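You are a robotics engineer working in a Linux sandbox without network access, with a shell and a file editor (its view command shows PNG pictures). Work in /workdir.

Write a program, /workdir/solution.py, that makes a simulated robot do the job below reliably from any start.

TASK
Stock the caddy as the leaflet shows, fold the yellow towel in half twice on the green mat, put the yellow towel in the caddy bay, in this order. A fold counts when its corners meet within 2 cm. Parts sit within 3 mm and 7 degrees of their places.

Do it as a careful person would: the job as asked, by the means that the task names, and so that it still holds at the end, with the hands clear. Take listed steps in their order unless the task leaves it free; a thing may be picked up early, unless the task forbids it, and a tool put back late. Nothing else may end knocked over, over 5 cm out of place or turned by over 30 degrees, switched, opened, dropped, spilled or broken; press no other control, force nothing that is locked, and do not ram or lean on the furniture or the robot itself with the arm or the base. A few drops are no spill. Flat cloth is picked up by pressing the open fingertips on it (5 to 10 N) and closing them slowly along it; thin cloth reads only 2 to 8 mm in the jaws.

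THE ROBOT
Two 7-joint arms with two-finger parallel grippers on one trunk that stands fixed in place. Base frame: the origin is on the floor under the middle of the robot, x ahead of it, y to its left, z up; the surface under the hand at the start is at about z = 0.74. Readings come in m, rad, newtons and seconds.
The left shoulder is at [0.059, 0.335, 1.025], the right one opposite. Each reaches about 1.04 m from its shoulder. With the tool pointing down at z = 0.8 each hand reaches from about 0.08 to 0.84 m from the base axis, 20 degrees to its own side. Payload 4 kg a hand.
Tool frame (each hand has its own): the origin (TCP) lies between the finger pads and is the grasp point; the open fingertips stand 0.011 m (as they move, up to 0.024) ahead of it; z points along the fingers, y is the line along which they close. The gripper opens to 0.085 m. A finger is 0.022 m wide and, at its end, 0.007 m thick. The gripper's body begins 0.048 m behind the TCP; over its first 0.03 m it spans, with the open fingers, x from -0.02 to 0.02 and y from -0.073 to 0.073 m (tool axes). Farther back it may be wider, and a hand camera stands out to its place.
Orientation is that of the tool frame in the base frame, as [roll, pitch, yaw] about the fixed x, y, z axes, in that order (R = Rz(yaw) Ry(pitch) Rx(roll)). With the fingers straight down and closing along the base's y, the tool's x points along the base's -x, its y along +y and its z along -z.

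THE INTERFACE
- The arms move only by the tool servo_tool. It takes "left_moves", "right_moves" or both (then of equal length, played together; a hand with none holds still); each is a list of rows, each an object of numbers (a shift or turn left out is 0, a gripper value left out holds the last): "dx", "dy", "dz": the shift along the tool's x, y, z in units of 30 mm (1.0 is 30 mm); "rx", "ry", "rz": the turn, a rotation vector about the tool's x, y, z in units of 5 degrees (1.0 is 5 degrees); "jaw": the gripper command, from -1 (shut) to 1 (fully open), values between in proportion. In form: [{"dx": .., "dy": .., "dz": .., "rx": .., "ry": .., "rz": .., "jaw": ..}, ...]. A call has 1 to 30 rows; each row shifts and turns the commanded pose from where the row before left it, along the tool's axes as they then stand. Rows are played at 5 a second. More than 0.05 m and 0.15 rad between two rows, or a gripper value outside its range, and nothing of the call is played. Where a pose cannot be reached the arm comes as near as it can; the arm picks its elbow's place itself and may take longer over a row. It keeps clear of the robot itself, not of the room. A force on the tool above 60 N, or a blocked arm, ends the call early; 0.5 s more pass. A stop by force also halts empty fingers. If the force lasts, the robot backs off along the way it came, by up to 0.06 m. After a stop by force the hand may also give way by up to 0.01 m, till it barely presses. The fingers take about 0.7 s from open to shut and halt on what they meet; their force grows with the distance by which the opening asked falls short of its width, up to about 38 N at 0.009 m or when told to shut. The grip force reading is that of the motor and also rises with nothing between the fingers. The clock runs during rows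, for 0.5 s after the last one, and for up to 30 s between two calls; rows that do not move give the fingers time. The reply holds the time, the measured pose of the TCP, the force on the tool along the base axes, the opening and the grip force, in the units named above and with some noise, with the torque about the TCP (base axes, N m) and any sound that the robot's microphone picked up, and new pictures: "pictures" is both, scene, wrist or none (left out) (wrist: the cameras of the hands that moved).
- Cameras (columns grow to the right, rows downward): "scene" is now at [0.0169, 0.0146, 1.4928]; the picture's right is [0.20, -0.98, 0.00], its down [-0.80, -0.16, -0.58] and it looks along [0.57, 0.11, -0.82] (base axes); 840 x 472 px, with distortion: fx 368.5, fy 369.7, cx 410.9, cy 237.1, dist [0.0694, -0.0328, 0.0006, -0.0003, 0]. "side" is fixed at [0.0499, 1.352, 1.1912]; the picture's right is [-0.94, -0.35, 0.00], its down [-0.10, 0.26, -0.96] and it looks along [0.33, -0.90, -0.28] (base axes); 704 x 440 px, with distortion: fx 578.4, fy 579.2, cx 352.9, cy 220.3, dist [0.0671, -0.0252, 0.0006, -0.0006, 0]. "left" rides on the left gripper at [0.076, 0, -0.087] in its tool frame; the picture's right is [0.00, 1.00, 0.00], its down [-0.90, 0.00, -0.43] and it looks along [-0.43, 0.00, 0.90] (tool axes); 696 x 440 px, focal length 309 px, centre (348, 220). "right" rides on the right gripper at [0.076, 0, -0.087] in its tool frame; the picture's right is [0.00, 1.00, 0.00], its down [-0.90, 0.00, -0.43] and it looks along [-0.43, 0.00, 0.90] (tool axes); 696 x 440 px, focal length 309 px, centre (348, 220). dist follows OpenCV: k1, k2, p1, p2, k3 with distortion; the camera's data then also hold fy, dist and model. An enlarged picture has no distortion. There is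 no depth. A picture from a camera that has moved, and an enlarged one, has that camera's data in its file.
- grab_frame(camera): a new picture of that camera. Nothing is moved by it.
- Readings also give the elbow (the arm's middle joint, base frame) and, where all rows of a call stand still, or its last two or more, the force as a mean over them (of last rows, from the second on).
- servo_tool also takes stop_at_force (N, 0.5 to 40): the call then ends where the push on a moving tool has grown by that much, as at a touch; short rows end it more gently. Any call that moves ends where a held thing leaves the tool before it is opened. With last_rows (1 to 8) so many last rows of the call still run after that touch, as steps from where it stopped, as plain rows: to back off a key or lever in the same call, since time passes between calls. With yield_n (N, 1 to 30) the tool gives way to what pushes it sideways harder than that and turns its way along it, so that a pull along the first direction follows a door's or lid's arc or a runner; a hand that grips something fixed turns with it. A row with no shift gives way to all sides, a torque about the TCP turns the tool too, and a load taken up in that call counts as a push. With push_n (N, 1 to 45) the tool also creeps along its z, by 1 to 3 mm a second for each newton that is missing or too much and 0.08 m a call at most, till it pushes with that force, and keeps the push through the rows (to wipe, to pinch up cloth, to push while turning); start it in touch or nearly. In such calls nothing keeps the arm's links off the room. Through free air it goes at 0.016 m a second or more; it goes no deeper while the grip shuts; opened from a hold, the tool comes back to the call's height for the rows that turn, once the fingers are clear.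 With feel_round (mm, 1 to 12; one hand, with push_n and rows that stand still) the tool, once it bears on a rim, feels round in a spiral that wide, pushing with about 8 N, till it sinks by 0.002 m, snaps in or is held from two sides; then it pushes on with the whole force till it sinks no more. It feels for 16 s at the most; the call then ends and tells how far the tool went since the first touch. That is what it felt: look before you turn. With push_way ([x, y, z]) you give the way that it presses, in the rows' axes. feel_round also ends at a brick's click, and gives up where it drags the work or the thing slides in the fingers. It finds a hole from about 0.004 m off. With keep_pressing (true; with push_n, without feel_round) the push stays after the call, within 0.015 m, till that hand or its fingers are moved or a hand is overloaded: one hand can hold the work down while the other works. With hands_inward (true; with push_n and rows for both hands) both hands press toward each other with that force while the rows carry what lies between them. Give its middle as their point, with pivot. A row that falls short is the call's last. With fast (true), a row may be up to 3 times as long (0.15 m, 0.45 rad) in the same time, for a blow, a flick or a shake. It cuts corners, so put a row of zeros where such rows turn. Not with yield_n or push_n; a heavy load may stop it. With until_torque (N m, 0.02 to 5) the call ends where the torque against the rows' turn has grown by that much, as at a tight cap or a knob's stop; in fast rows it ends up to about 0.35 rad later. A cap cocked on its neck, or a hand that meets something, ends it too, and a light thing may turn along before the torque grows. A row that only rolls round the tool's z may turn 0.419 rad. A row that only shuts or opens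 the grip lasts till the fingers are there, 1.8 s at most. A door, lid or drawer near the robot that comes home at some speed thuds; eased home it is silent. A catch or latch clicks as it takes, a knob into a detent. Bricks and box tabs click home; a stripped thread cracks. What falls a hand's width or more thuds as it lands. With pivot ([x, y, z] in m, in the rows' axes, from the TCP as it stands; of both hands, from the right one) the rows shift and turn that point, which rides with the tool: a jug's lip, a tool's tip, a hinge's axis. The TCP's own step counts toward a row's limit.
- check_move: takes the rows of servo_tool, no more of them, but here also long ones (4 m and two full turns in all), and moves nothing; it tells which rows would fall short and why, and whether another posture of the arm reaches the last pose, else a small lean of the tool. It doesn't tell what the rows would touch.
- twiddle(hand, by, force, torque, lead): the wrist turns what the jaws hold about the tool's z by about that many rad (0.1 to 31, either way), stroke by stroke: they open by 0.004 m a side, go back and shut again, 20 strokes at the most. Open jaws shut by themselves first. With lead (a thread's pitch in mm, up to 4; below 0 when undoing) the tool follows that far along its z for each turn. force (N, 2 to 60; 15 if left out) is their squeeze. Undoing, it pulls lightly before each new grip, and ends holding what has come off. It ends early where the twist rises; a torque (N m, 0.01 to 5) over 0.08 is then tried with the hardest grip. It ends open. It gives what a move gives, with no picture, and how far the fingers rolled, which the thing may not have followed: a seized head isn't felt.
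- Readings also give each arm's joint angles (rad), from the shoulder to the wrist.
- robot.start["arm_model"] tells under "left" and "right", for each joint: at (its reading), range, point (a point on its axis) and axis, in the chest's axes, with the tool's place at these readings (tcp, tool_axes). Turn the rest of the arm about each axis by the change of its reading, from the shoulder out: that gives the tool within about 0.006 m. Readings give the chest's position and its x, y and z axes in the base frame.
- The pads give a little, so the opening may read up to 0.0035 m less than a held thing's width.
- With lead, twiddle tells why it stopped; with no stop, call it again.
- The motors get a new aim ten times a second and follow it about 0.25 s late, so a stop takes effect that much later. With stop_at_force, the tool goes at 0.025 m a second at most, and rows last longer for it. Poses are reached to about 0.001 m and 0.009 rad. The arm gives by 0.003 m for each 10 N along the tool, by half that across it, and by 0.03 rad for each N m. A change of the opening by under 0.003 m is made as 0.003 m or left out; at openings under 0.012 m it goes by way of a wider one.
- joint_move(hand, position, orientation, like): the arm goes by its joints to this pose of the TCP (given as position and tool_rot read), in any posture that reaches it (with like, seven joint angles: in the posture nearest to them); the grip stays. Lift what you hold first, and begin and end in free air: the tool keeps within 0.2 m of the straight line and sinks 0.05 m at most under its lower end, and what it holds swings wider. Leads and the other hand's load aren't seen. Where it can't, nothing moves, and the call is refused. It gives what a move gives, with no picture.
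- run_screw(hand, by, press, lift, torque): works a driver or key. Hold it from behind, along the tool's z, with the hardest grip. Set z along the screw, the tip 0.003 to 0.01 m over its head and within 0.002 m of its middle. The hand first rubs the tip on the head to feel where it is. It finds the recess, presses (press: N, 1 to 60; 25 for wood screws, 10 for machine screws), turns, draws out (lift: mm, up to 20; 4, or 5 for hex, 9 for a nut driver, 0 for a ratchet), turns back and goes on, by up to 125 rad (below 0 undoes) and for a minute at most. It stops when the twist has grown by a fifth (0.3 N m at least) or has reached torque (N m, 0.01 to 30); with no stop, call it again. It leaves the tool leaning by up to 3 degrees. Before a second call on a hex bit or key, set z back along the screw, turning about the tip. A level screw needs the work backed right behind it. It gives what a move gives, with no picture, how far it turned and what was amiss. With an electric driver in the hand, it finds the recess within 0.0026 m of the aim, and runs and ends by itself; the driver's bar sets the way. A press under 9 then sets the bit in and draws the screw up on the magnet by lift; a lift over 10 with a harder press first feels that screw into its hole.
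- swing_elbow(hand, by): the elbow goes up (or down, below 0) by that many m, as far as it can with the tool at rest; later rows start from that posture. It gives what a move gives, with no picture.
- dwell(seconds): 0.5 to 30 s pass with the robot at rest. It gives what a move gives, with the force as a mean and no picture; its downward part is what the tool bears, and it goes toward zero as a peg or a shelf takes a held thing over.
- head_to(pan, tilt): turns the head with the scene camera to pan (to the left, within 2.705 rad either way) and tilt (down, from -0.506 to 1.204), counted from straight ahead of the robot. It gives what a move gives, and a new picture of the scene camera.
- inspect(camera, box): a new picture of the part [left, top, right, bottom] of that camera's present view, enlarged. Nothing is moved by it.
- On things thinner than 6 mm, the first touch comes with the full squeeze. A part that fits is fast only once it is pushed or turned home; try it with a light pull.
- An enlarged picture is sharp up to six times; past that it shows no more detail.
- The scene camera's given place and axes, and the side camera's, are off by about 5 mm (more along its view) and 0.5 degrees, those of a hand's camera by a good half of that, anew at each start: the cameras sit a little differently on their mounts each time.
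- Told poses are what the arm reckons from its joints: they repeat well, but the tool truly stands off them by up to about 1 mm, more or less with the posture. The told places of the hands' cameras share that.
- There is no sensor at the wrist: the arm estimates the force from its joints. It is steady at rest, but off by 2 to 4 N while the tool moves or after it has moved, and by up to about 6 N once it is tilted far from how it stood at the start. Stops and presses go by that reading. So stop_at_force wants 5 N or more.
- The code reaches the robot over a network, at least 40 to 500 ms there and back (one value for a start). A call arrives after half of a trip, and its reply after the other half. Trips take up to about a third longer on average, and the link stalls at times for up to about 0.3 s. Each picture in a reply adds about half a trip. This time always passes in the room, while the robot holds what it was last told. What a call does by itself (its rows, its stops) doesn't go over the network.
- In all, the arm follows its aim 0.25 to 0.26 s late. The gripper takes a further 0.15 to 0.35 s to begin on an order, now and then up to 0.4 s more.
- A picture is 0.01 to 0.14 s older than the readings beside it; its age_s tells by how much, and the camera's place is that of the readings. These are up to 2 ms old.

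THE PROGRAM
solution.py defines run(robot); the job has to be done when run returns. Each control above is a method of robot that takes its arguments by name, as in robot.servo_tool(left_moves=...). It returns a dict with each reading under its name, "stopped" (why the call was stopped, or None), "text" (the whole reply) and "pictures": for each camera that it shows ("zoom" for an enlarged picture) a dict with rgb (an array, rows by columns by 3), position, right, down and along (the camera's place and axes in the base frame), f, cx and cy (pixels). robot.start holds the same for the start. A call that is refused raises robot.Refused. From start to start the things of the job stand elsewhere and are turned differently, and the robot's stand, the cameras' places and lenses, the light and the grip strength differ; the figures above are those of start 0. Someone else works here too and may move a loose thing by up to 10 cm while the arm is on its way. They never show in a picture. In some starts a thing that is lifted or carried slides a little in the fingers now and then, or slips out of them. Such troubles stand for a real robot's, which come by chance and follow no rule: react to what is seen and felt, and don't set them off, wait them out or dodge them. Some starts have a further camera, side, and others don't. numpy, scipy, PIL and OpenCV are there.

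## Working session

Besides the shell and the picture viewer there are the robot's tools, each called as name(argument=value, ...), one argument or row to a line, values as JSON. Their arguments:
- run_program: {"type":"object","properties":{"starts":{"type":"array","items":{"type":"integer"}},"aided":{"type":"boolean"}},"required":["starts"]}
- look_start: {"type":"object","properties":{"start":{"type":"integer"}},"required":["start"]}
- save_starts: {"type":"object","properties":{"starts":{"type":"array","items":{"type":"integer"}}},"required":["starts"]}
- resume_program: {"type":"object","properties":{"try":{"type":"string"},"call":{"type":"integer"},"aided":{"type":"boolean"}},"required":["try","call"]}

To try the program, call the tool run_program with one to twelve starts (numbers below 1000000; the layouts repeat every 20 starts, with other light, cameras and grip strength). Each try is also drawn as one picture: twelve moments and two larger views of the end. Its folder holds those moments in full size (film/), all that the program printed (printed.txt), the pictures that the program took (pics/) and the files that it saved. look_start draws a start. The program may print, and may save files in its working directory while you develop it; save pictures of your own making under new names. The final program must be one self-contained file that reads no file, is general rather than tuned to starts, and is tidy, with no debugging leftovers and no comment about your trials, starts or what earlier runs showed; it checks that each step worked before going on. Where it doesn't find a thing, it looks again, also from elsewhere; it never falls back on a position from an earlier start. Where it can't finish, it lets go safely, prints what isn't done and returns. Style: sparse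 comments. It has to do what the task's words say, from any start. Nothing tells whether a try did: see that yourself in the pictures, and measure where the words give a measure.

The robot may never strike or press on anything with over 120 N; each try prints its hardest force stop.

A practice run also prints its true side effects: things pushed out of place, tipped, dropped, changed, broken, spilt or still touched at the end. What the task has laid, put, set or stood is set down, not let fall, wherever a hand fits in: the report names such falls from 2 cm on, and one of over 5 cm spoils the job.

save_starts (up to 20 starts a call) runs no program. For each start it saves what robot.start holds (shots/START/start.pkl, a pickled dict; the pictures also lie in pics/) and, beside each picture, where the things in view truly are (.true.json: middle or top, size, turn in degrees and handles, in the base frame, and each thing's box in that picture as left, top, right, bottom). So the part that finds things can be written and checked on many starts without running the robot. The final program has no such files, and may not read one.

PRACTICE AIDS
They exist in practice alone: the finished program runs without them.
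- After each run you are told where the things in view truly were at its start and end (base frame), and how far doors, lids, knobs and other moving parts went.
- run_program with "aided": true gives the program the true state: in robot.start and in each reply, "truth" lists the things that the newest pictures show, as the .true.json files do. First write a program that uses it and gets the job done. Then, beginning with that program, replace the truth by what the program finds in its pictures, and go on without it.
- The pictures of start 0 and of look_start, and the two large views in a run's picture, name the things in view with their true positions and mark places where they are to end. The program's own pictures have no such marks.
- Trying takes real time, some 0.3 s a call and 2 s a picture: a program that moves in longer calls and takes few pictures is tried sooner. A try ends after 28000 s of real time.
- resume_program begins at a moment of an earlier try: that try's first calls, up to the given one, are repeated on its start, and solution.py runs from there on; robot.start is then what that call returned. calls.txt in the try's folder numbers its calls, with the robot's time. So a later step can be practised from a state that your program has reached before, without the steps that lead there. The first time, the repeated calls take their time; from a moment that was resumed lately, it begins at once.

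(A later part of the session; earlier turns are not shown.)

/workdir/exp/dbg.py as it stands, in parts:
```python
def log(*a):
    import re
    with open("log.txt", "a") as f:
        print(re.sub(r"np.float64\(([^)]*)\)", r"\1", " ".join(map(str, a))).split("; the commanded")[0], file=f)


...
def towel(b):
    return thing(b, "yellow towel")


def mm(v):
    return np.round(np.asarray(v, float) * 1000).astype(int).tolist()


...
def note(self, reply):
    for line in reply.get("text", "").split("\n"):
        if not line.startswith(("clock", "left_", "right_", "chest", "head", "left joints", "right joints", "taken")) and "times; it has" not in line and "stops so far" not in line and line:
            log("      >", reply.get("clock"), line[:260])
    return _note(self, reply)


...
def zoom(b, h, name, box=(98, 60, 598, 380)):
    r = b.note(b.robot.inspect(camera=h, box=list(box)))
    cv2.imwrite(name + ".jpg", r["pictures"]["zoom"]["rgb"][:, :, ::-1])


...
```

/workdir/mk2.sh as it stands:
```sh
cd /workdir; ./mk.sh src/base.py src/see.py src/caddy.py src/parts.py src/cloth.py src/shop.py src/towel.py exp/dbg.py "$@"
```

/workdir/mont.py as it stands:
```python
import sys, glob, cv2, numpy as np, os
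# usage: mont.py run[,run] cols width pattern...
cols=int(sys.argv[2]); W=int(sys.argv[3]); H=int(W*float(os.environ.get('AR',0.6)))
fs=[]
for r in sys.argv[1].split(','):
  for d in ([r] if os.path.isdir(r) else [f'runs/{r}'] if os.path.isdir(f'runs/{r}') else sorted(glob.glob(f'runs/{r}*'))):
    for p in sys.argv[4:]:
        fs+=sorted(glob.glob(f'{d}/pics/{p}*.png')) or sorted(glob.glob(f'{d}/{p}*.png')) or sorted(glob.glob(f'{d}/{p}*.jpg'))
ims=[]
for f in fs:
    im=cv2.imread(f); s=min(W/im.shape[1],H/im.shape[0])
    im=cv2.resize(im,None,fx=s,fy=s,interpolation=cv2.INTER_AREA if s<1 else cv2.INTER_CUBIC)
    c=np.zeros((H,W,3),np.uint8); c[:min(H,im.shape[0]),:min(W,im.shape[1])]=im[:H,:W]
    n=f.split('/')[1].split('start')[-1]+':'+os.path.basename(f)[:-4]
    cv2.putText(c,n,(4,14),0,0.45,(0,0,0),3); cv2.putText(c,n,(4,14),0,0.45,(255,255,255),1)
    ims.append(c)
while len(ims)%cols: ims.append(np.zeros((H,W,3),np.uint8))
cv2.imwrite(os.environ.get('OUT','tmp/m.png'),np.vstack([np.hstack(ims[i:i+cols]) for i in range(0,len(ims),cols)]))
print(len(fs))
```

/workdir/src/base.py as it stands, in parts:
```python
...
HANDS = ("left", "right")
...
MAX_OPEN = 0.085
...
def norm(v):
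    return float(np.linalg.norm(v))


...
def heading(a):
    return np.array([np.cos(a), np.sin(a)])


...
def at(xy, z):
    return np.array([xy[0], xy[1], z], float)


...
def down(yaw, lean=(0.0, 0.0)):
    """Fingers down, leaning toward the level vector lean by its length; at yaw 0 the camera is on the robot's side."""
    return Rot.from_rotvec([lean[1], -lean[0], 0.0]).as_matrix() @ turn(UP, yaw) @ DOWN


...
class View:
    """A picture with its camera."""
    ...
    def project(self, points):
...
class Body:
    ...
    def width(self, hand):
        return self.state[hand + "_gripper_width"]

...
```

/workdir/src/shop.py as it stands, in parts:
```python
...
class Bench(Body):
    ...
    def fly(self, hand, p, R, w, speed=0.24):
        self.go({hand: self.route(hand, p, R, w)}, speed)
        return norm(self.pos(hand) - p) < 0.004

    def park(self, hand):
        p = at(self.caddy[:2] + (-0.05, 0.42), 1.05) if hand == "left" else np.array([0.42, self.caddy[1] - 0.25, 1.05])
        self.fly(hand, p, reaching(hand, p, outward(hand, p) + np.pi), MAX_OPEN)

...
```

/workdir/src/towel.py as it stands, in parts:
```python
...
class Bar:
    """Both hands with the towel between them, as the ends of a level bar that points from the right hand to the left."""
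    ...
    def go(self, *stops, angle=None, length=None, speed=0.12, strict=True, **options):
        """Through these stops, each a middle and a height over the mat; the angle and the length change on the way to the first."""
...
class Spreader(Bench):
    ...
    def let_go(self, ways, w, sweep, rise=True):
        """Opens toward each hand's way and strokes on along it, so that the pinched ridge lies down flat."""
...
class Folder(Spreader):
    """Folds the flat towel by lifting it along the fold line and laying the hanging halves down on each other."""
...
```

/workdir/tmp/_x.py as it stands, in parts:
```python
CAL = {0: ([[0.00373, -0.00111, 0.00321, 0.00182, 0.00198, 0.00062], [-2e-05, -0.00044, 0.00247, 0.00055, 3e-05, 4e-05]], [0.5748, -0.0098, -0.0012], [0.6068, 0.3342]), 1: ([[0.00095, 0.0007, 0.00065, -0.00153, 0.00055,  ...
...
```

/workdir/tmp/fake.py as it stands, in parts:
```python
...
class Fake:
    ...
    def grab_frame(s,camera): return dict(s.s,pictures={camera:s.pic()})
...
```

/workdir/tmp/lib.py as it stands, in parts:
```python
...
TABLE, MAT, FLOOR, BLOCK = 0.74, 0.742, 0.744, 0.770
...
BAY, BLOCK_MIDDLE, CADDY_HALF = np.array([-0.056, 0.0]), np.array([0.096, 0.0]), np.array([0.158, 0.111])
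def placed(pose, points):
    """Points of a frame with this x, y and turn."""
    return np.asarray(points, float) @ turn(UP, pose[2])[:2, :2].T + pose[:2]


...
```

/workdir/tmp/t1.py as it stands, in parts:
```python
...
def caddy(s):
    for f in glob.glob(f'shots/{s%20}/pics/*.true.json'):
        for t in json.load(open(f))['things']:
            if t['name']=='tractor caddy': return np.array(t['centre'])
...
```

View /workdir/tmp/m.png

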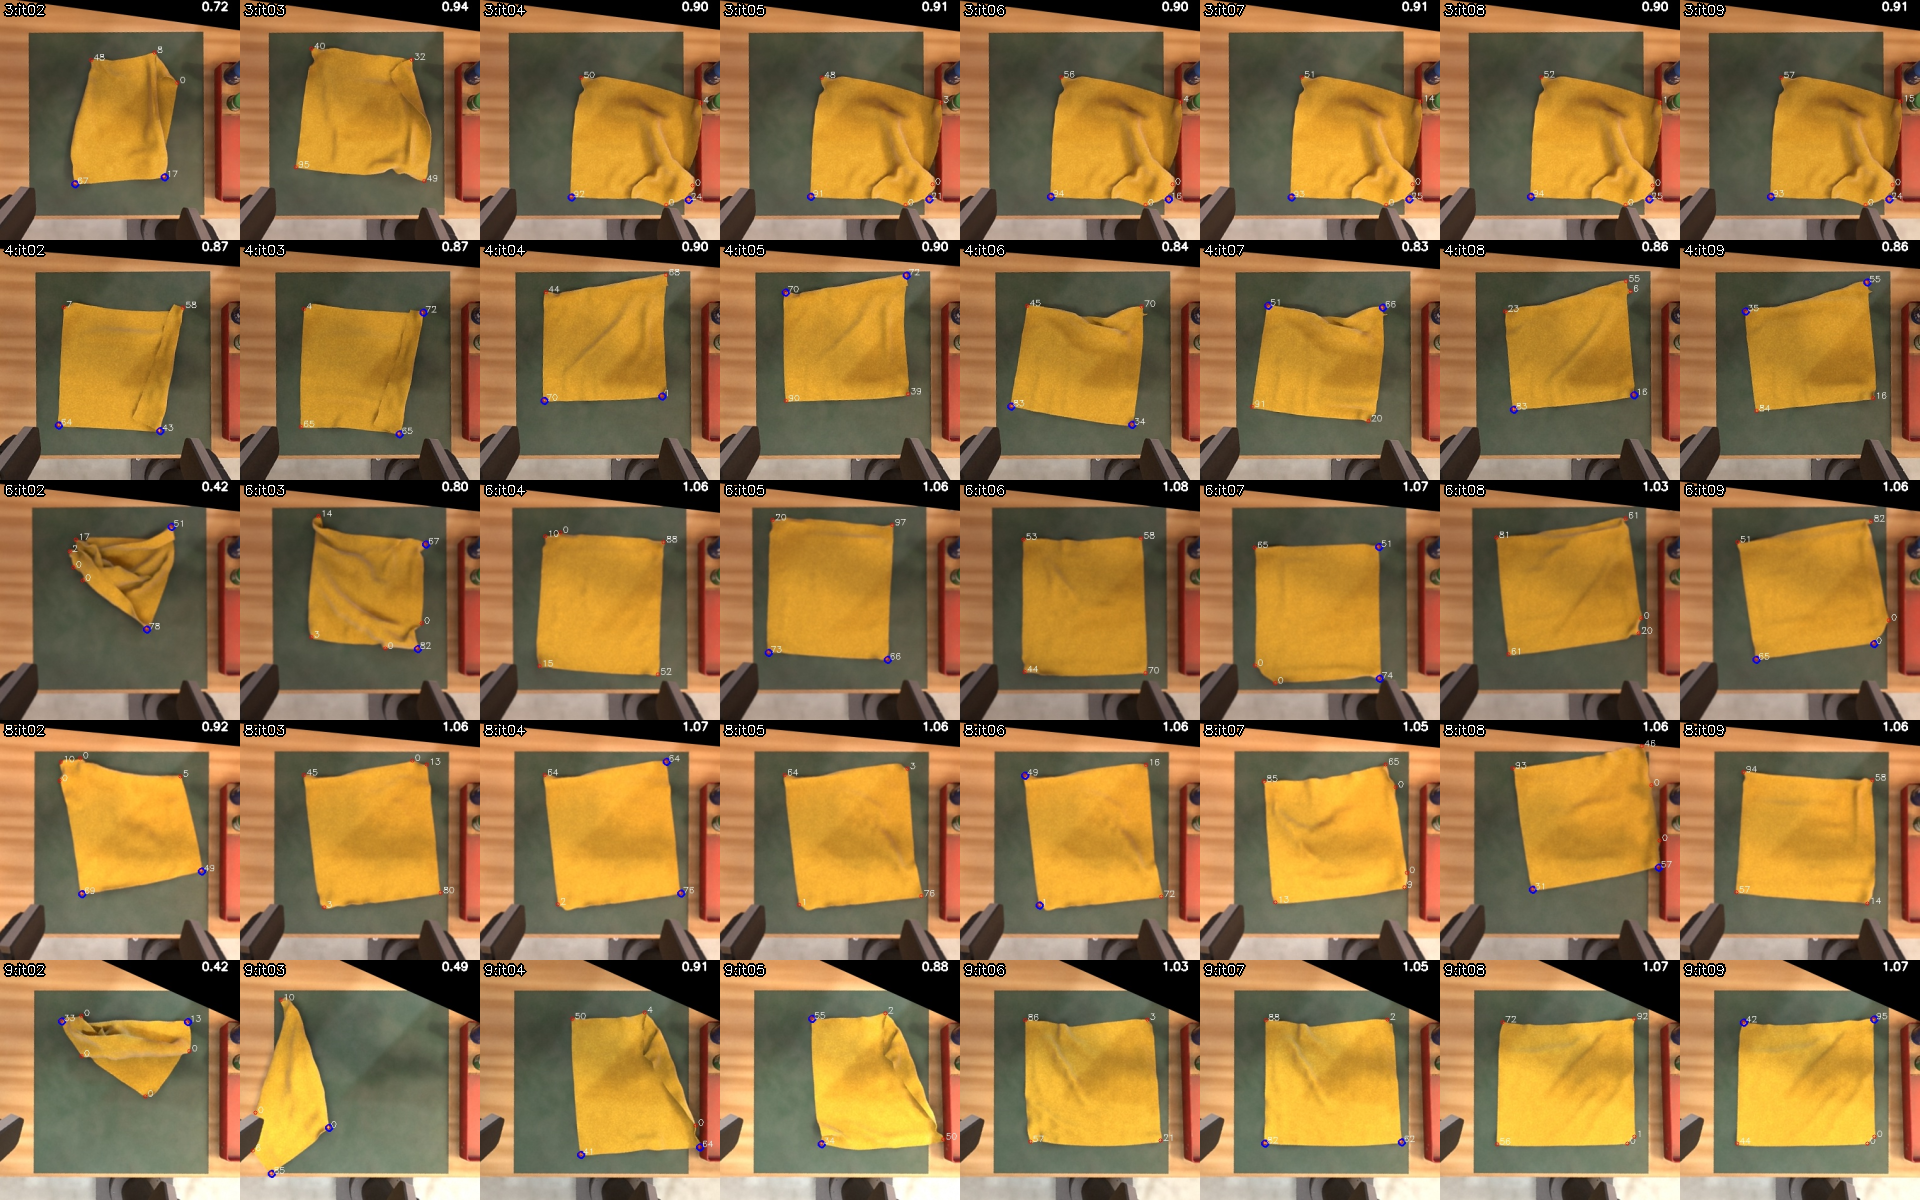

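```bash
cd /workdir; ls runs/040_start8/pics | tail -40 | tr '\n' ' '; echo; grep -n "grab_frame" runs/040_start8/calls.txt | tail -32 | cut -c1-80 | tr '\n' ';'; grep -E "^===" runs/040_start8/log.txt | sed -e 's/short.*stray//' | cut -c1-200; ls exp/*.py | head -0; head -c 1500 runs/040_start8/printed.txt
```

```text
199_left.json 199_left.png 200_right.json 200_right.png 214_left.json 214_left.png 223_left.json 223_left.png 225_left.json 225_left.png 226_right.json 226_right.png 237_left.json 237_left.png 246_left.json 246_left.png 248_left.json 248_left.png 249_right.json 249_right.png 262_left.json 262_left.png 275_left.json 275_left.png 277_left.json 277_left.png 278_right.json 278_right.png 291_left.json 291_left.png 296_left.json 296_left.png 298_left.json 298_left.png 299_right.json 299_right.png 303_left.json 303_left.png 309_left.json 309_left.png 
119:119 204.5 s grab_frame;121:121 207.4 s grab_frame;123:123 209.4 s grab_frame;128:128 216.9 s grab_frame;133:133 223.3 s grab_frame;135:135 226.2 s grab_frame;137:137 228.2 s grab_frame;139:139 231.4 s grab_frame;149:149 256.7 s grab_frame;151:151 261.2 s grab_frame;152:152 261.5 s grab_frame;166:166 295.9 s grab_frame;168:168 300.3 s grab_frame;169:169 300.6 s grab_frame;181:181 330.3 s grab_frame;189:189 350.8 s grab_frame;191:191 355.3 s grab_frame;192:192 355.6 s grab_frame;202:202 374.4 s grab_frame;210:210 394.8 s grab_frame;212:212 399.3 s grab_frame;213:213 399.6 s grab_frame;225:225 433.0 s grab_frame;236:236 461.6 s grab_frame;238:238 465.9 s grab_frame;239:239 466.2 s grab_frame;251:251 495.8 s grab_frame;256:256 506.4 s grab_frame;258:258 511.7 s grab_frame;259:259 512.0 s grab_frame;262:262 517.6 s grab_frame;268:268 529.9 s grab_frame;=== 0 228.0 folds 0 area 0.26 box [144, 230]  25 0.24 [[589, 254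, 743], [564, 139, 768], [552, 180, 773], [699, 285, 743]]
=== 1 256.5 folds 0 area 0.32 box [163, 258]  25 0.31 [[544, 337, 780], [687, 483, 753], [649, 497, 743], [585, 336, 743]]
=== 2 295.8 folds 0 area 0.88 box [299, 330]  20 0.82 [[630, 181, 743], [728, 429, 755], [426, 381, 745], [485, 91, 743]]
=== 3 330.1 folds 0 area 1.01 box [303, 327]  13 0.96 [[430, 96, 748], [401, 380, 743], [710, 420, 746], [727, 140, 757]]
=== 4 350.6 folds 0 area 1.02 box [303, 329]  12 0.97 [[430, 96, 747], [402, 377, 743], [709, 421, 746], [737, 136, 757]]
=== 5 374.2 folds 0 area 1.01 box [301, 328]  11 0.96 [[423, 93, 753], [401, 376, 743], [709, 420, 746], [721, 141, 753]]
=== 6 394.6 folds 0 area 1.01 box [301, 328]  11 0.96 [[423, 93, 753], [401, 375, 743], [709, 420, 746], [727, 136, 758]]
=== 7 432.8 folds 0 area 1.00 box [303, 328]  10 0.95 [[444, 88, 743], [722, 144, 756], [689, 421, 757], [405, 395, 743]]
=== 8 461.4 folds 0 area 1.01 box [303, 326]  9 0.97 [[494, 52, 741], [776, 107, 757], [722, 398, 757], [436, 353, 743]]
=== 9 495.6 folds 0 area 1.01 box [301, 332]  12 0.96 [[694, 118, 755], [411, 129, 743], [429, 440, 743], [712, 422, 756]]
=== 10 506.1 folds 0 area 1.00 box [295, 336]  14 0.95 [[649, 57, 751], [379, 92, 743], [391, 391, 743], [669, 373, 756]]
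=== 11 517.4 folds 0 area 1.00 box [295, 336]  14 0.95 [[649, 57, 751], [379, 92, 743], [391, 391, 743], [669, 373, 756]]
```

```bash
cd /workdir; ls runs/040_start8/pics/*.png | tail -22 | xargs -n1 basename | tr '\n' ' '; AR=0.632 python3 mont.py 040_start8 3 660 199_left 200_right 225_left 226_right 248_left 249_right
```

```text
180_right.png 197_left.png 199_left.png 200_right.png 214_left.png 223_left.png 225_left.png 226_right.png 237_left.png 246_left.png 248_left.png 249_right.png 262_left.png 275_left.png 277_left.png 278_right.png 291_left.png 296_left.png 298_left.png 299_right.png 303_left.png 309_left.png 6
```

View /workdir/tmp/m.png

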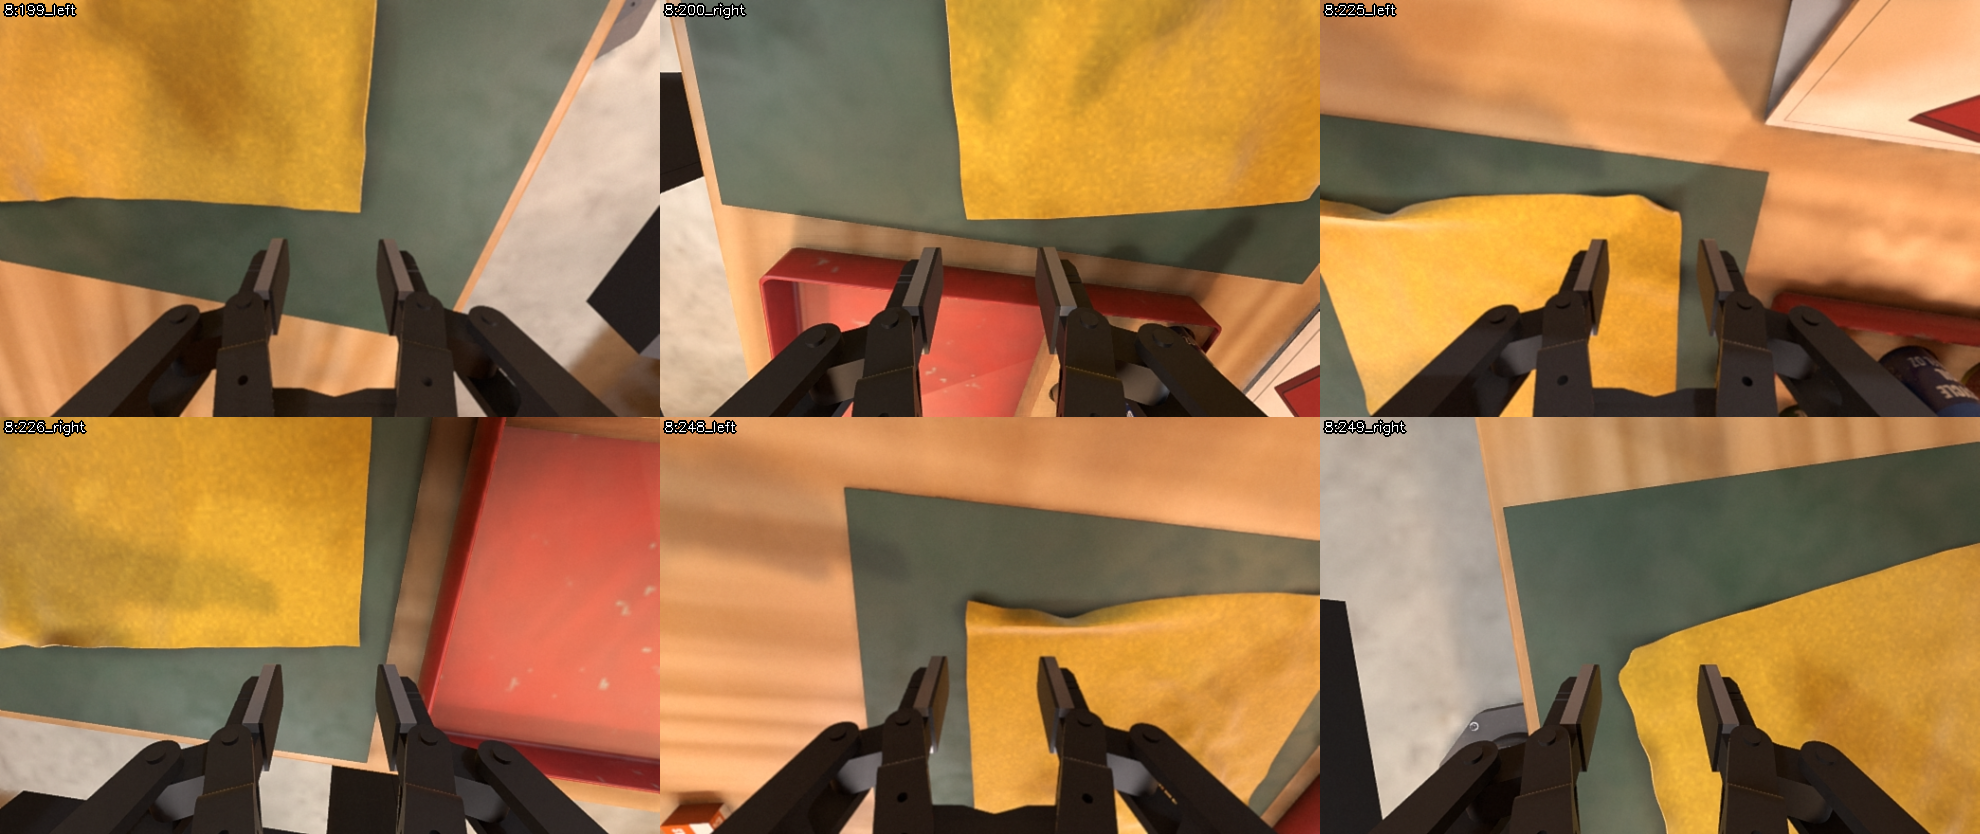

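```bash
cd /workdir; for s in 1 2 5 10 11; do echo "#### $s"; awk '/^===/{l=$0} /centre left/{if(!p){print l; p=1}} p' runs/040_start$s/log.txt | grep -v "gaps end" | sed -e 's/short.*stray [0-9]* [0-9.]*//' | cut -c1-200; done
```

```text
#### 1
=== 3 313.4 folds 0 area 1.02 box [300, 331]  [[464, 380, 743], [469, 83, 743], [790, 84, 745], [781, 367, 756]]
   centre left moved [3, -2] edge 329
   centre right moved [1, 1] edge 326
   aims {'left': [(-166, 25), (-165, -272), (156, -275), (151, 8)], 'right': [(-163, 278), (-162, -19), (159, -22), (154, 261)]} [(-1.56, 0.0), (-1.56, -0.1)]
   down [1.9, 2.2] [5.1, 6.1] [0.0, -0.1]
   pinched [0.0024, 0.0024]
   hanging [[733, 326, 27], [448, 260, 41], [446, 254, 30], [729, 313, 37]]
   gaps fold1 [((3, 0), [-4, 6, 1]), ((1, 2), [3, -5, 1])]
   dragged [(3.4, 3.5), (2.4, 4.5)]
   gaps rolled [((3, 0), [5, 6, 1]), ((1, 2), [-7, -4, 0])]
=== 4 352.6 folds 1 area 0.53 box [169, 306]  [[748, 291, 744], [461, 217, 747], [455, 223, 747], [741, 294, 743]]
   centre left moved [0, -25] edge 303
   centre right moved [-3, 2] edge 300
   aims {'left': [(151, -18), (-145, -12), (-150, -5), (145, -13)], 'right': [(153, 138), (-143, 144), (-147, 151), (147, 143)]} [(1.84, 0.0), (1.84, 0.3)]
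   down [2.7, 3.9] [4.3, 6.5] [0.0, 0.3]
   pinched [0.002, 0.0044]
   hanging [[681, 245, 28], [665, 234, 26], [625, 201, 1], [655, 201, 7]]
   gaps fold2 max 60 [(3, [0, 0, 1]), (2, [29, -3, 1]), (0, [35, 49, 3]), (1, [42, 31, 16])]
=== 5 386.1 folds 2 area 0.30 box [183, 184]  [[626, 253, 745], [619, 235, 758], [632, 201, 743], [661, 204, 743]]
   toe moved [2, 1]
   toe moved [1, 0]
   down [1.6, 2.4] [6.0, 4.2] [0.0, 0.15]
   pinched [0.0024, 0.0036]
   hanging [[663, -32, 101], [669, -44, 98], [645, -106, 42], [664, -109, 45]]
   gaps bay max 93 [(2, [0, 0, 3]), (0, [7, 85, 5]), (3, [-1, -7, 15]), (1, [37, 56, 18])]
#### 2
=== 4 310.6 folds 0 area 1.03 box [300, 333]  [[416, 362, 743], [418, 67, 743], [740, 68, 754], [742, 357, 743]]
   centre left moved [2, 1] edge 326
   centre right moved [3, 0] edge 330
   aims {'left': [(-161, 23), (-165, -272), (157, -278), (165, 11)], 'right': [(-162, 275), (-166, -20), (156, -26), (164, 263)]} [(-1.55, 0.0), (-1.55, 0.0)]
   down [1.7, 1.6] [5.6, 5.7] [0.0, 0.0]
   pinched [0.0024, 0.0024]
   hanging [[687, 315, 26], [400, 266, 29], [398, 236, 32], [683, 310, 25]]
   gaps fold1 [((3, 0), [-3, 6, 2]), ((2, 1), [-3, 7, 1])]
   dragged [(3.0, 4.0), (2.5, 4.9)]
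   gaps rolled [((3, 0), [8, 6, 4]), ((2, 1), [7, 7, 2])]
=== 5 348.3 folds 1 area 0.54 box [171, 308]  [[704, 272, 747], [415, 199, 745], [407, 204, 743], [696, 278, 743]]
   centre left moved [0, -24] edge 305
   centre right moved [0, 0] edge 298
   aims {'left': [(151, -20), (-147, -19), (-154, -12), (144, -13)], 'right': [(150, 139), (-148, 141), (-154, 147), (144, 147)]} [(-1.32, 0.0), (1.82, 0.1)]
   down [1.7, 2.2] [5.3, 5.3] [0.0, 0.1]
   pinched [0.0032, 0.0019]
   hanging [[635, 230, 33], [611, 234, 33], [629, 235, 25], [633, 231, 26]]
   gaps fold2 max 17 [(1, [0, 0, 1]), (2, [-12, 3, 7]), (3, [-16, -2, 7]), (0, [-13, -1, 9])]
=== 6 383.0 folds 2 area 0.27 box [158, 171]  [[580, 239, 751], [567, 240, 743], [579, 243, 749], [583, 238, 749]]
   toe moved [3, -3]
   toe moved [3, -1]
   down [4.5, 3.1] [4.7, 3.4] [0.1, -0.15]
   pinched [0.0045, 0.0019]
   hanging [[629, -29, 81], [603, -30, 73], [622, -37, 62], [629, -38, 65]]
   gaps bay max 29 [(1, [0, 0, 3]), (2, [-28, 0, 7]), (3, [-28, 0, 9]), (0, [-12, 8, 13])]
#### 5
=== 6 414.1 folds 0 area 1.00 box [299, 328]  [[663, -20, 745], [655, 256, 743], [343, 275, 743], [341, -16, 743]]
   centre left moved [10, -1] edge 309
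   centre right moved [-4, 2] edge 331
   aims {'left': [(148, -278), (150, -2), (-161, 29), (-174, -262)], 'right': [(162, -28), (164, 248), (-147, 278), (-159, -12)]} [(-1.53, 0.0), (-1.53, 0.0)]
   down [2.1, 1.8] [4.7, 5.5] [0.0, 0.0]
   pinched [0.0029, 0.0023]
   hanging [[354, 146, 25], [630, 232, 34], [638, 234, 30], [360, 164, 27]]
   gaps fold1 [((2, 1), [9, -8, 7]), ((0, 3), [-2, 10, 0])]
   dragged [(3.3, 3.5), (3.0, 3.2)]
   gaps rolled [((2, 1), [10, -7, 6]), ((0, 3), [9, 9, 2])]
=== 7 461.9 folds 1 area 0.52 box [170, 307]  [[359, 116, 743], [646, 167, 758], [650, 178, 752], [370, 110, 745]]
   centre left moved [3, -26] edge 306
   centre right moved [0, 2] edge 297
   aims {'left': [(-156, -9), (135, -34), (142, -24), (-146, -18)], 'right': [(-152, 149), (138, 124), (145, 133), (-143, 140)]} [(-1.31, 0.0), (1.83, 0.1)]
   down [2.0, 2.7] [4.9, 6.0] [0.0, 0.1]
   pinched [0.0041, 0.002]
   hanging [[573, 148, 26], [588, 134, 36], [589, 135, 36], [563, 135, 38]]
   gaps fold2 max 23 [(3, [0, 0, 1]), (0, [-8, 15, 4]), (2, [-8, 2, 18]), (1, [1, 6, 23])]
=== 8 500.6 folds 2 area 0.28 box [166, 171]  [[527, 158, 746], [518, 149, 765], [527, 145, 760], [519, 143, 743]]
   toe moved [2, -1]
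   toe moved [1, 2]
   down [4.0, 3.3] [5.2, 5.2] [0.0, 0.1]
   pinched [0.0043, 0.002]
   hanging [[500, -124, 64], [513, -132, 76], [512, -135, 73], [492, -138, 73]]
   gaps bay max 30 [(0, [0, 0, 5]), (3, [27, -5, 5]), (2, [0, -4, 17]), (1, [9, -9, 19])]
#### 10
=== 7 424.4 folds 0 area 1.00 box [298, 327]  [[378, 88, 743], [662, 123, 760], [645, 427, 750], [352, 406, 758]]
   centre left moved [6, -1] edge 293
   centre right moved [6, 0] edge 294
   aims {'left': [(-148, -300), (138, -291), (149, 13), (-145, 19)], 'right': [(-148, -19), (138, -10), (149, 295), (-145, 301)]} [(-1.48, 0.0), (-1.48, 0.0)]
   down [2.4, 1.7] [5.2, 4.8] [0.0, 0.0]
   pinched [0.0029, 0.0023]
   hanging [[294, 301, 29], [306, 273, 41], [608, 359, 26], [593, 397, 29]]
   gaps fold1 [((2, 3), [3, -7, 21]), ((1, 0), [-5, 1, 1])]
   dragged [(3.7, 3.3), (2.9, 5.3)]
   gaps rolled [((2, 3), [10, -7, 18]), ((1, 0), [5, 0, 4])]
=== 8 467.2 folds 1 area 0.53 box [157, 331]  [[308, 247, 747], [307, 252, 743], [619, 338, 743], [615, 327, 761]]
   centre left moved [1, -25] edge 336
   centre right moved [-2, 3] edge 336
   aims {'left': [(-163, -17), (-163, -12), (161, -12), (154, -22)], 'right': [(-159, 125), (-159, 130), (165, 130), (158, 120)]} [(-1.3, 0.0), (1.84, 0.15)]
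   down [2.2, 2.7] [5.9, 5.4] [0.0, 0.15]
   pinched [0.0023, 0.0029]
   hanging [[582, 292, 31], [541, 206, 1], [585, 244, 1], [610, 291, 35]]
   gaps fold2 max 98 [(0, [0, 0, 1]), (1, [-6, -98, 1]), (2, [-37, -51, 1]), (3, [-7, -9, 12])]
=== 9 502.9 folds 2 area 0.32 box [185, 194]  [[536, 304, 743], [542, 206, 743], [573, 253, 743], [543, 295, 754]]
   toe moved [0, 0]
   toe moved [2, 2]
   down [2.9, 4.6] [3.1, 3.7] [0.05, -0.3]
   pinched [0.0023, 0.0029]
   hanging [[476, 12, 89], [442, -85, 40], [471, -45, 46], [486, 11, 94]]
   gaps bay max 97 [(1, [0, 0, 3]), (0, [-5, 97, 4]), (2, [-23, 56, 4]), (3, [-21, 82, 24])]
#### 11
=== 4 311.9 folds 0 area 1.03 box [304, 330]  [[640, 386, 756], [359, 388, 759], [354, 69, 743], [645, 76, 757]]
   centre left moved [9, -1] edge 302
   centre right moved [5, 2] edge 303
   aims {'left': [(140, 14), (-141, 20), (-151, -299), (140, -296)], 'right': [(144, 296), (-137, 302), (-147, -17), (144, -15)]} [(-1.56, 0.0), (-1.56, 0.0)]
   down [0.9, 1.7] [5.4, 5.5] [0.0, 0.0]
   pinched [0.0029, 0.0023]
   hanging [[657, 312, 33], [648, 346, 38], [346, 244, 32], [352, 214, 42]]
   gaps fold1 [((0, 1), [5, -3, 18]), ((3, 2), [1, 6, 2])]
   dragged [(1.7, 3.9), (2.4, 3.3)]
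   gaps rolled [((0, 1), [14, -5, 19]), ((3, 2), [10, 6, 3])]
=== 5 351.1 folds 1 area 0.54 box [157, 335]  [[669, 279, 743], [668, 264, 762], [358, 194, 746], [350, 202, 743]]
   centre left moved [5, -25] edge 336
   centre right moved [5, 4] edge 333
   aims {'left': [(162, -11), (158, -26), (-160, -18), (-166, -8)], 'right': [(162, 130), (157, 115), (-161, 123), (-167, 133)]} [(-1.32, 0.0), (1.82, 0.15)]
   down [0.9, 3.1] [7.4, 5.4] [0.0, 0.15]
   pinched [0.0043, 0.0023]
   hanging [[600, 245, 30], [620, 236, 45], [588, 243, 38], [603, 237, 30]]
   gaps fold2 max 26 [(2, [0, 0, 1]), (3, [-10, 2, 3]), (0, [-8, 5, 4]), (1, [5, -1, 24])]
=== 6 385.2 folds 2 area 0.28 box [157, 176]  [[544, 251, 746], [531, 245, 766], [536, 246, 743], [546, 248, 745]]
   toe moved [3, 0]
   toe moved [5, 6]
   down [2.7, 3.5] [7.3, 3.9] [0.0, 0.15]
   pinched [0.0041, 0.0032]
   hanging [[508, -37, 67], [531, -48, 89], [496, -38, 71], [509, -41, 65]]
   gaps bay max 32 [(0, [0, 0, 3]), (2, [32, -1, 4]), (3, [4, -9, 5]), (1, [18, -10, 28])]
```

```bash
cd /workdir; AR=0.64 python3 mont.py 040_start1,040_start2,040_start5,040_start10,040_start11 4 480 zb zg cz it99
```

```text
20
```

View /workdir/tmp/m.png

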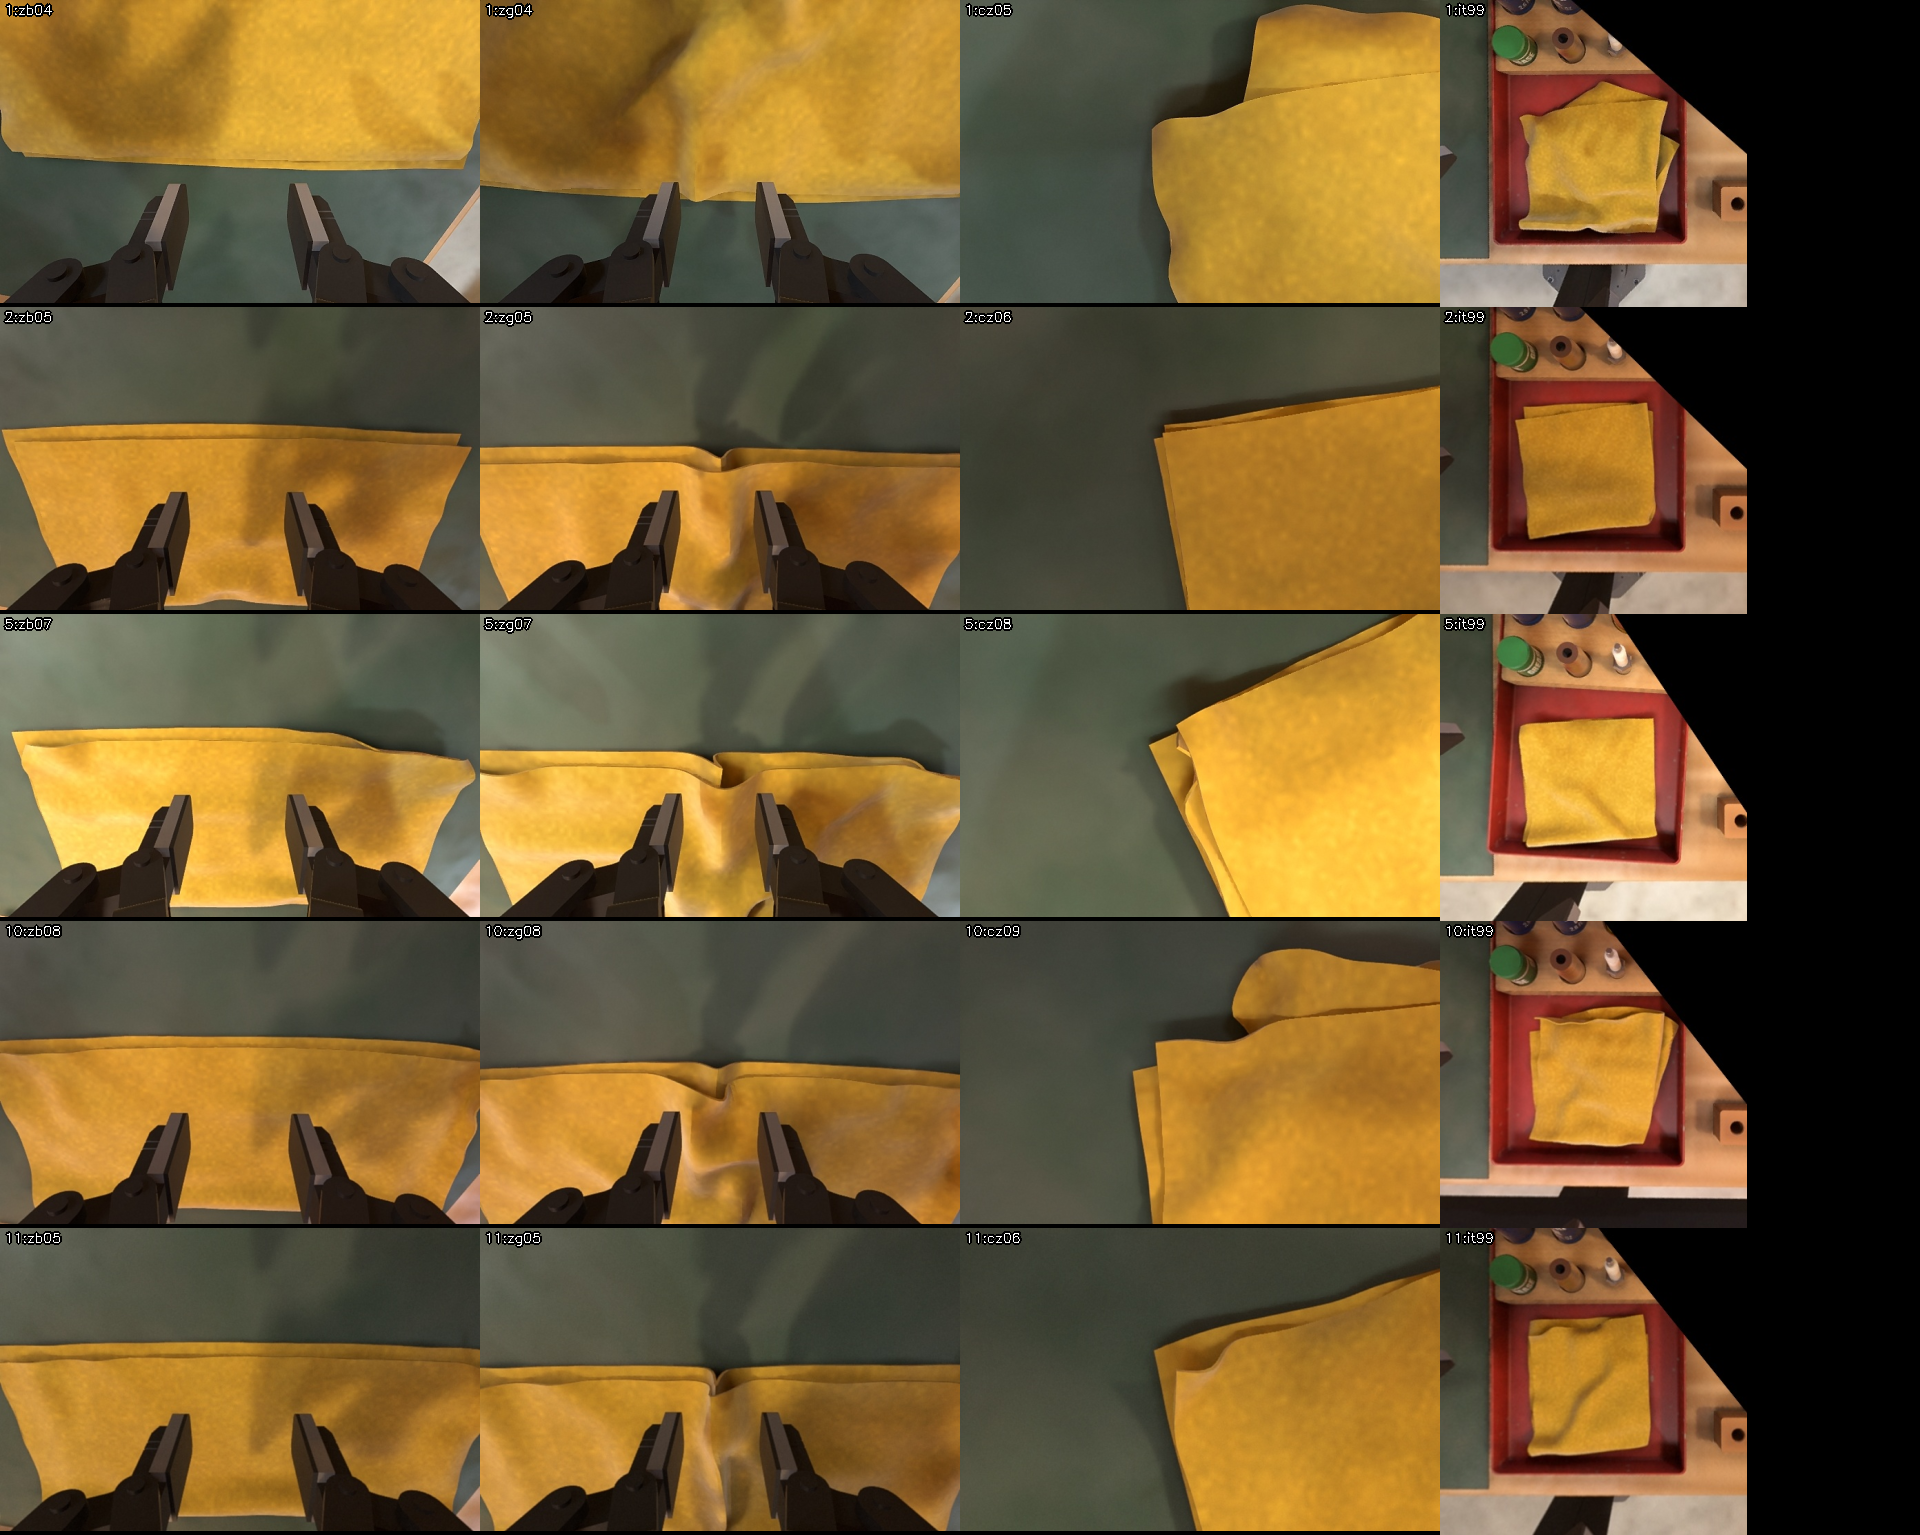

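```bash
cd /workdir; for s in 2 5 11; do tail -22 runs/040_start$s/calls.txt | cut -c1-50 | tr '\n' ';'; echo; grep "^cal" runs/040_start$s/log.txt; done; ls runs/040_start2/pics | tail -8; grep -l side runs/040_start*/pics/*.json 2>/dev/null | head -3; ls shots/*/pics/*side.png | tr '\n' ' '
```

```text
223 378.6 s servo_tool;224 378.7 s grab_frame;225 383.0 s servo_tool;226 383.1 s grab_frame;227 383.3 s inspect;228 388.3 s servo_tool;229 388.4 s grab_frame;230 388.5 s grab_frame;231 390.1 s servo_tool;232 392.8 s servo_tool;233 399.9 s servo_tool;234 403.6 s servo_tool;235 408.4 s servo_tool;236 408.5 s grab_frame;237 412.7 s servo_tool;238 414.1 s servo_tool;239 415.9 s servo_tool;240 417.4 s servo_tool;241 417.5 s grab_frame;242 421.1 s servo_tool;243 425.7 s servo_tool;244 425.8 s grab_frame;
cal [[0.00125, -0.00079, -0.00141, -0.00019, 0.00063, 0.00018], [0.00164, 0.00031, 0.00514, -0.00018, 0.00143, 0.00047]] [0.5756, -0.1093, -0.0024] [0.6116, 0.2227]
263 496.1 s servo_tool;264 496.3 s grab_frame;265 500.6 s servo_tool;266 500.8 s grab_frame;267 501.1 s inspect;268 506.6 s servo_tool;269 506.8 s grab_frame;270 507.0 s grab_frame;271 508.8 s servo_tool;272 511.5 s servo_tool;273 515.2 s servo_tool;274 518.5 s servo_tool;275 523.7 s servo_tool;276 523.9 s grab_frame;277 528.2 s servo_tool;278 529.6 s servo_tool;279 531.5 s servo_tool;280 533.3 s servo_tool;281 533.4 s grab_frame;282 536.6 s servo_tool;283 542.2 s servo_tool;284 542.3 s grab_frame;
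cal [[0.00059, 0.00109, -0.00443, -0.00065, 0.00125, 0.00046], [0.00019, 0.00304, 0.00102, -0.00105, 0.00029, 0.00012]] [0.4753, -0.2096, 0.0009] [0.5033, 0.1344]
220 380.8 s servo_tool;221 380.9 s grab_frame;222 385.2 s servo_tool;223 385.3 s grab_frame;224 385.4 s inspect;225 389.9 s servo_tool;226 390.0 s grab_frame;227 390.1 s grab_frame;228 391.5 s servo_tool;229 394.3 s servo_tool;230 402.1 s servo_tool;231 405.2 s servo_tool;232 410.6 s servo_tool;233 410.7 s grab_frame;234 415.9 s servo_tool;235 417.3 s servo_tool;236 419.0 s servo_tool;237 420.6 s servo_tool;238 420.7 s grab_frame;239 424.1 s servo_tool;240 428.9 s servo_tool;241 428.9 s grab_frame;
cal [[-0.00088, 0.00036, 0.00104, -0.00078, -0.00123, -0.00043], [0.00029, -0.0007, 0.00402, 0.00025, 0.00127, 0.0005]] [0.4744, -0.1092, -0.0001] [0.5024, 0.2348]
265_right.json
265_right.png
272_scene.json
272_scene.png
277_scene.json
277_scene.png
280_left.json
280_left.png
shots/0/pics/000_side.png shots/1/pics/000_side.png shots/10/pics/000_side.png shots/11/pics/000_side.png shots/12/pics/000_side.png shots/13/pics/000_side.png shots/14/pics/000_side.png shots/15/pics/000_side.png shots/16/pics/000_side.png shots/17/pics/000_side.png shots/18/pics/000_side.png shots/19/pics/000_side.png shots/2/pics/000_side.png shots/3/pics/000_side.png shots/4/pics/000_side.png shots/5/pics/000_side.png shots/6/pics/000_side.png shots/7/pics/000_side.png shots/8/pics/000_side.png shots/9/pics/000_side.png 
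```

```bash
cd /workdir; cat > mk3.sh <<'EOF'
#!/bin/sh
# mk3.sh RUN exp.py
L=$(grep "^cal" runs/$1/log.txt | head -1 | sed -e 's/^cal //' -e 's/\] \[/], [/g')
{ echo; echo; echo "CAL = ($L)"; cat exp/res.py "$2"; } > tmp/_x.py && ./mk2.sh tmp/_x.py
EOF
cat > exp/res.py <<'EOF'


def resumed(robot):
    b = Folder(robot)
    m, c, mat = CAL
    b.mount, b.caddy, b.mat = {h: np.array(x) for h, x in zip(HANDS, m)}, np.array(c), np.array(mat)
    b.stocked = list(range(8))
    b.dice, b.let_go_at, b.round = np.random.default_rng(0), [], 0
    for h in HANDS:
        if b.width(h) < 0.012:
            b.jaw[h] = -1.0
    return b


def C(b):
    return np.array(towel(b)["own_corners"])


def side_zoom(b, name, p, half=0.13):
    if not hasattr(b, "side"):
        b.side = View(b.robot.grab_frame(camera="side")["pictures"]["side"])
    px = b.side.project(p)
    k = half * b.side.K[0, 0] / norm(p - b.side.pos)
    zoom(b, "side", name, [int(px[0] - k), int(px[1] - 0.62 * k), int(px[0] + k), int(px[1] + 0.62 * k)])
EOF
cat > exp/w1.py <<'EOF'


def run(robot):
    b = resumed(robot)
    bar, way = Bar(b), -heading(b.caddy[2])
    drop, drag, low = 0.137, 0.011, 0.014
    end = placed(b.caddy, BAY + (-0.064, 0.0))
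    start = end - (drop + drag) * way
    pts = np.array([(*start, drop + 0.008), (*(start + (0.04 + drag) * way), drop - 0.02 - 0.7 * drag), (*(end - 0.03 * way), low + 0.022), (*end, low)])
    path = [pts[0]] + [p for a, c, n in zip(pts, pts[1:], (3, 3, 1)) for p in np.linspace(a, c, n + 1)[1:]]
    for i, p in enumerate(path):
        bar.go((p[:2], p[2]), speed=0.08)
        b.note(robot.grab_frame(camera="scene"))
        log(i, mm(p), mm(C(b)[[1, 2, 3, 0]] - [0, 0, FLOOR]))
        side_zoom(b, "s%02d" % i, at(placed(b.caddy, BAY), 0.8))
    b.let_go({h: way for h in HANDS}, 0.02, 0.0)
    b.note(robot.grab_frame(camera="scene"))
    log("free", mm(C(b)[[1, 2, 3, 0]] - [0, 0, FLOOR]))
    side_zoom(b, "s99", at(placed(b.caddy, BAY), 0.8))
    t = at(placed(b.caddy, BAY + (0.03, 0.08)), FLOOR)
    R = down(-np.pi / 2, (0, -0.45))
    b.park("right")
    b.fly("left", t - R @ [0.01, 0, 0.07], R, MAX_OPEN)
    zoom(b, "left", "s99b", (148, 60, 548, 312))
EOF
./mk3.sh 040_start2 exp/w1.py
```

```text
(no output)
```

resume_program(
  try="040_start2",
  call=236,
  aided=true,
)

```text
start 2: the program ran to its end; ended at 430 s after 33 calls; force stops 0; side effects: none; picture: runs/041_start2/film.png
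truly, at the start (base frame, m): mix oil bottle middle [0.653, -0.395, 0.789], turned 4.0 degrees; mix oil bottle middle [0.807, -0.191, 0.789], turned 58.0 degrees; fuel stabilizer bottle middle [0.624, -0.325, 0.796], turned 168.0 degrees; grease jar middle [0.693, -0.293, 0.769], turned 135.0 degrees; plug socket middle [0.507, -0.323, 0.771], turned -20.0 degrees; long spark plug middle [0.46, -0.282, 0.787], turned 0.0 degrees; long spark plug middle [0.46, -0.33, 0.787], turned 0.0 degrees; tire gauge middle [0.46, -0.378, 0.808], turned 0.0 degrees; yellow towel middle [0.576, 0.245, 0.768], its own corners [[0.554, 0.264, 0.743], [0.529, 0.163, 0.757], [0.51, 0.177, 0.762], [0.645, 0.297, 0.743]], 19% lying open; caddy bay top [0.519, -0.11, 0.744], turned -90.0 degrees; tractor caddy middle [0.575, -0.11, 0.757], turned -90.0 degrees
truly, at the end (base frame, m): mix oil bottle middle [0.702, -0.027, 0.793], turned 64.0 degrees; mix oil bottle middle [0.702, -0.087, 0.793], turned 119.0 degrees; fuel stabilizer bottle middle [0.702, -0.148, 0.8], turned -132.0 degrees; grease jar middle [0.641, -0.032, 0.773], turned 134.0 degrees; plug socket middle [0.641, -0.089, 0.775], turned -60.0 degrees; long spark plug middle [0.641, -0.193, 0.787], turned 30.0 degrees; long spark plug middle [0.641, -0.142, 0.787], turned -30.0 degrees; tire gauge middle [0.702, -0.2, 0.807], turned 30.0 degrees; yellow towel middle [0.512, -0.102, 0.748], its own corners [[0.566, -0.013, 0.756], [0.561, -0.022, 0.745], [0.583, -0.022, 0.748], [0.582, -0.021, 0.754]], 27% lying open; green mat top [0.6, 0.235, 0.742], turned -90.0 degrees; caddy bay top [0.519, -0.11, 0.744], turned -90.0 degrees; tractor caddy middle [0.575, -0.11, 0.757], turned -90.0 degrees; leaflet middle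 [0.95, -0.163, 0.873], turned -88.0 degrees
```

```bash
cd /workdir; cat runs/041*/log.txt; AR=0.62 python3 mont.py 041 4 480 s
```

```text
0 [604, -109, 145] [[593, -31, 16], [608, -36, 3], [616, -42, 6], [631, -45, 41]]
1 [587, -109, 133] [[579, -32, 3], [602, -32, 1], [616, -40, 1], [616, -30, 17]]
2 [570, -109, 121] [[578, -31, 1], [602, -33, 1], [616, -40, 2], [609, -29, 9]]
3 [553, -109, 109] [[577, -31, 1], [601, -33, 2], [615, -39, 5], [604, -28, 7]]
4 [530, -109, 85] [[577, -31, 1], [601, -33, 3], [614, -40, 8], [602, -29, 10]]
5 [508, -109, 60] [[577, -31, 1], [601, -33, 3], [614, -40, 8], [602, -28, 12]]
6 [486, -109, 36] [[577, -31, 1], [600, -33, 4], [612, -39, 9], [600, -28, 13]]
7 [456, -109, 14] [[567, -26, 1], [588, -26, 3], [588, -26, 10], [572, -17, 12]]
free [[561, -22, 1], [583, -22, 4], [582, -21, 10], [566, -13, 12]]
10
```

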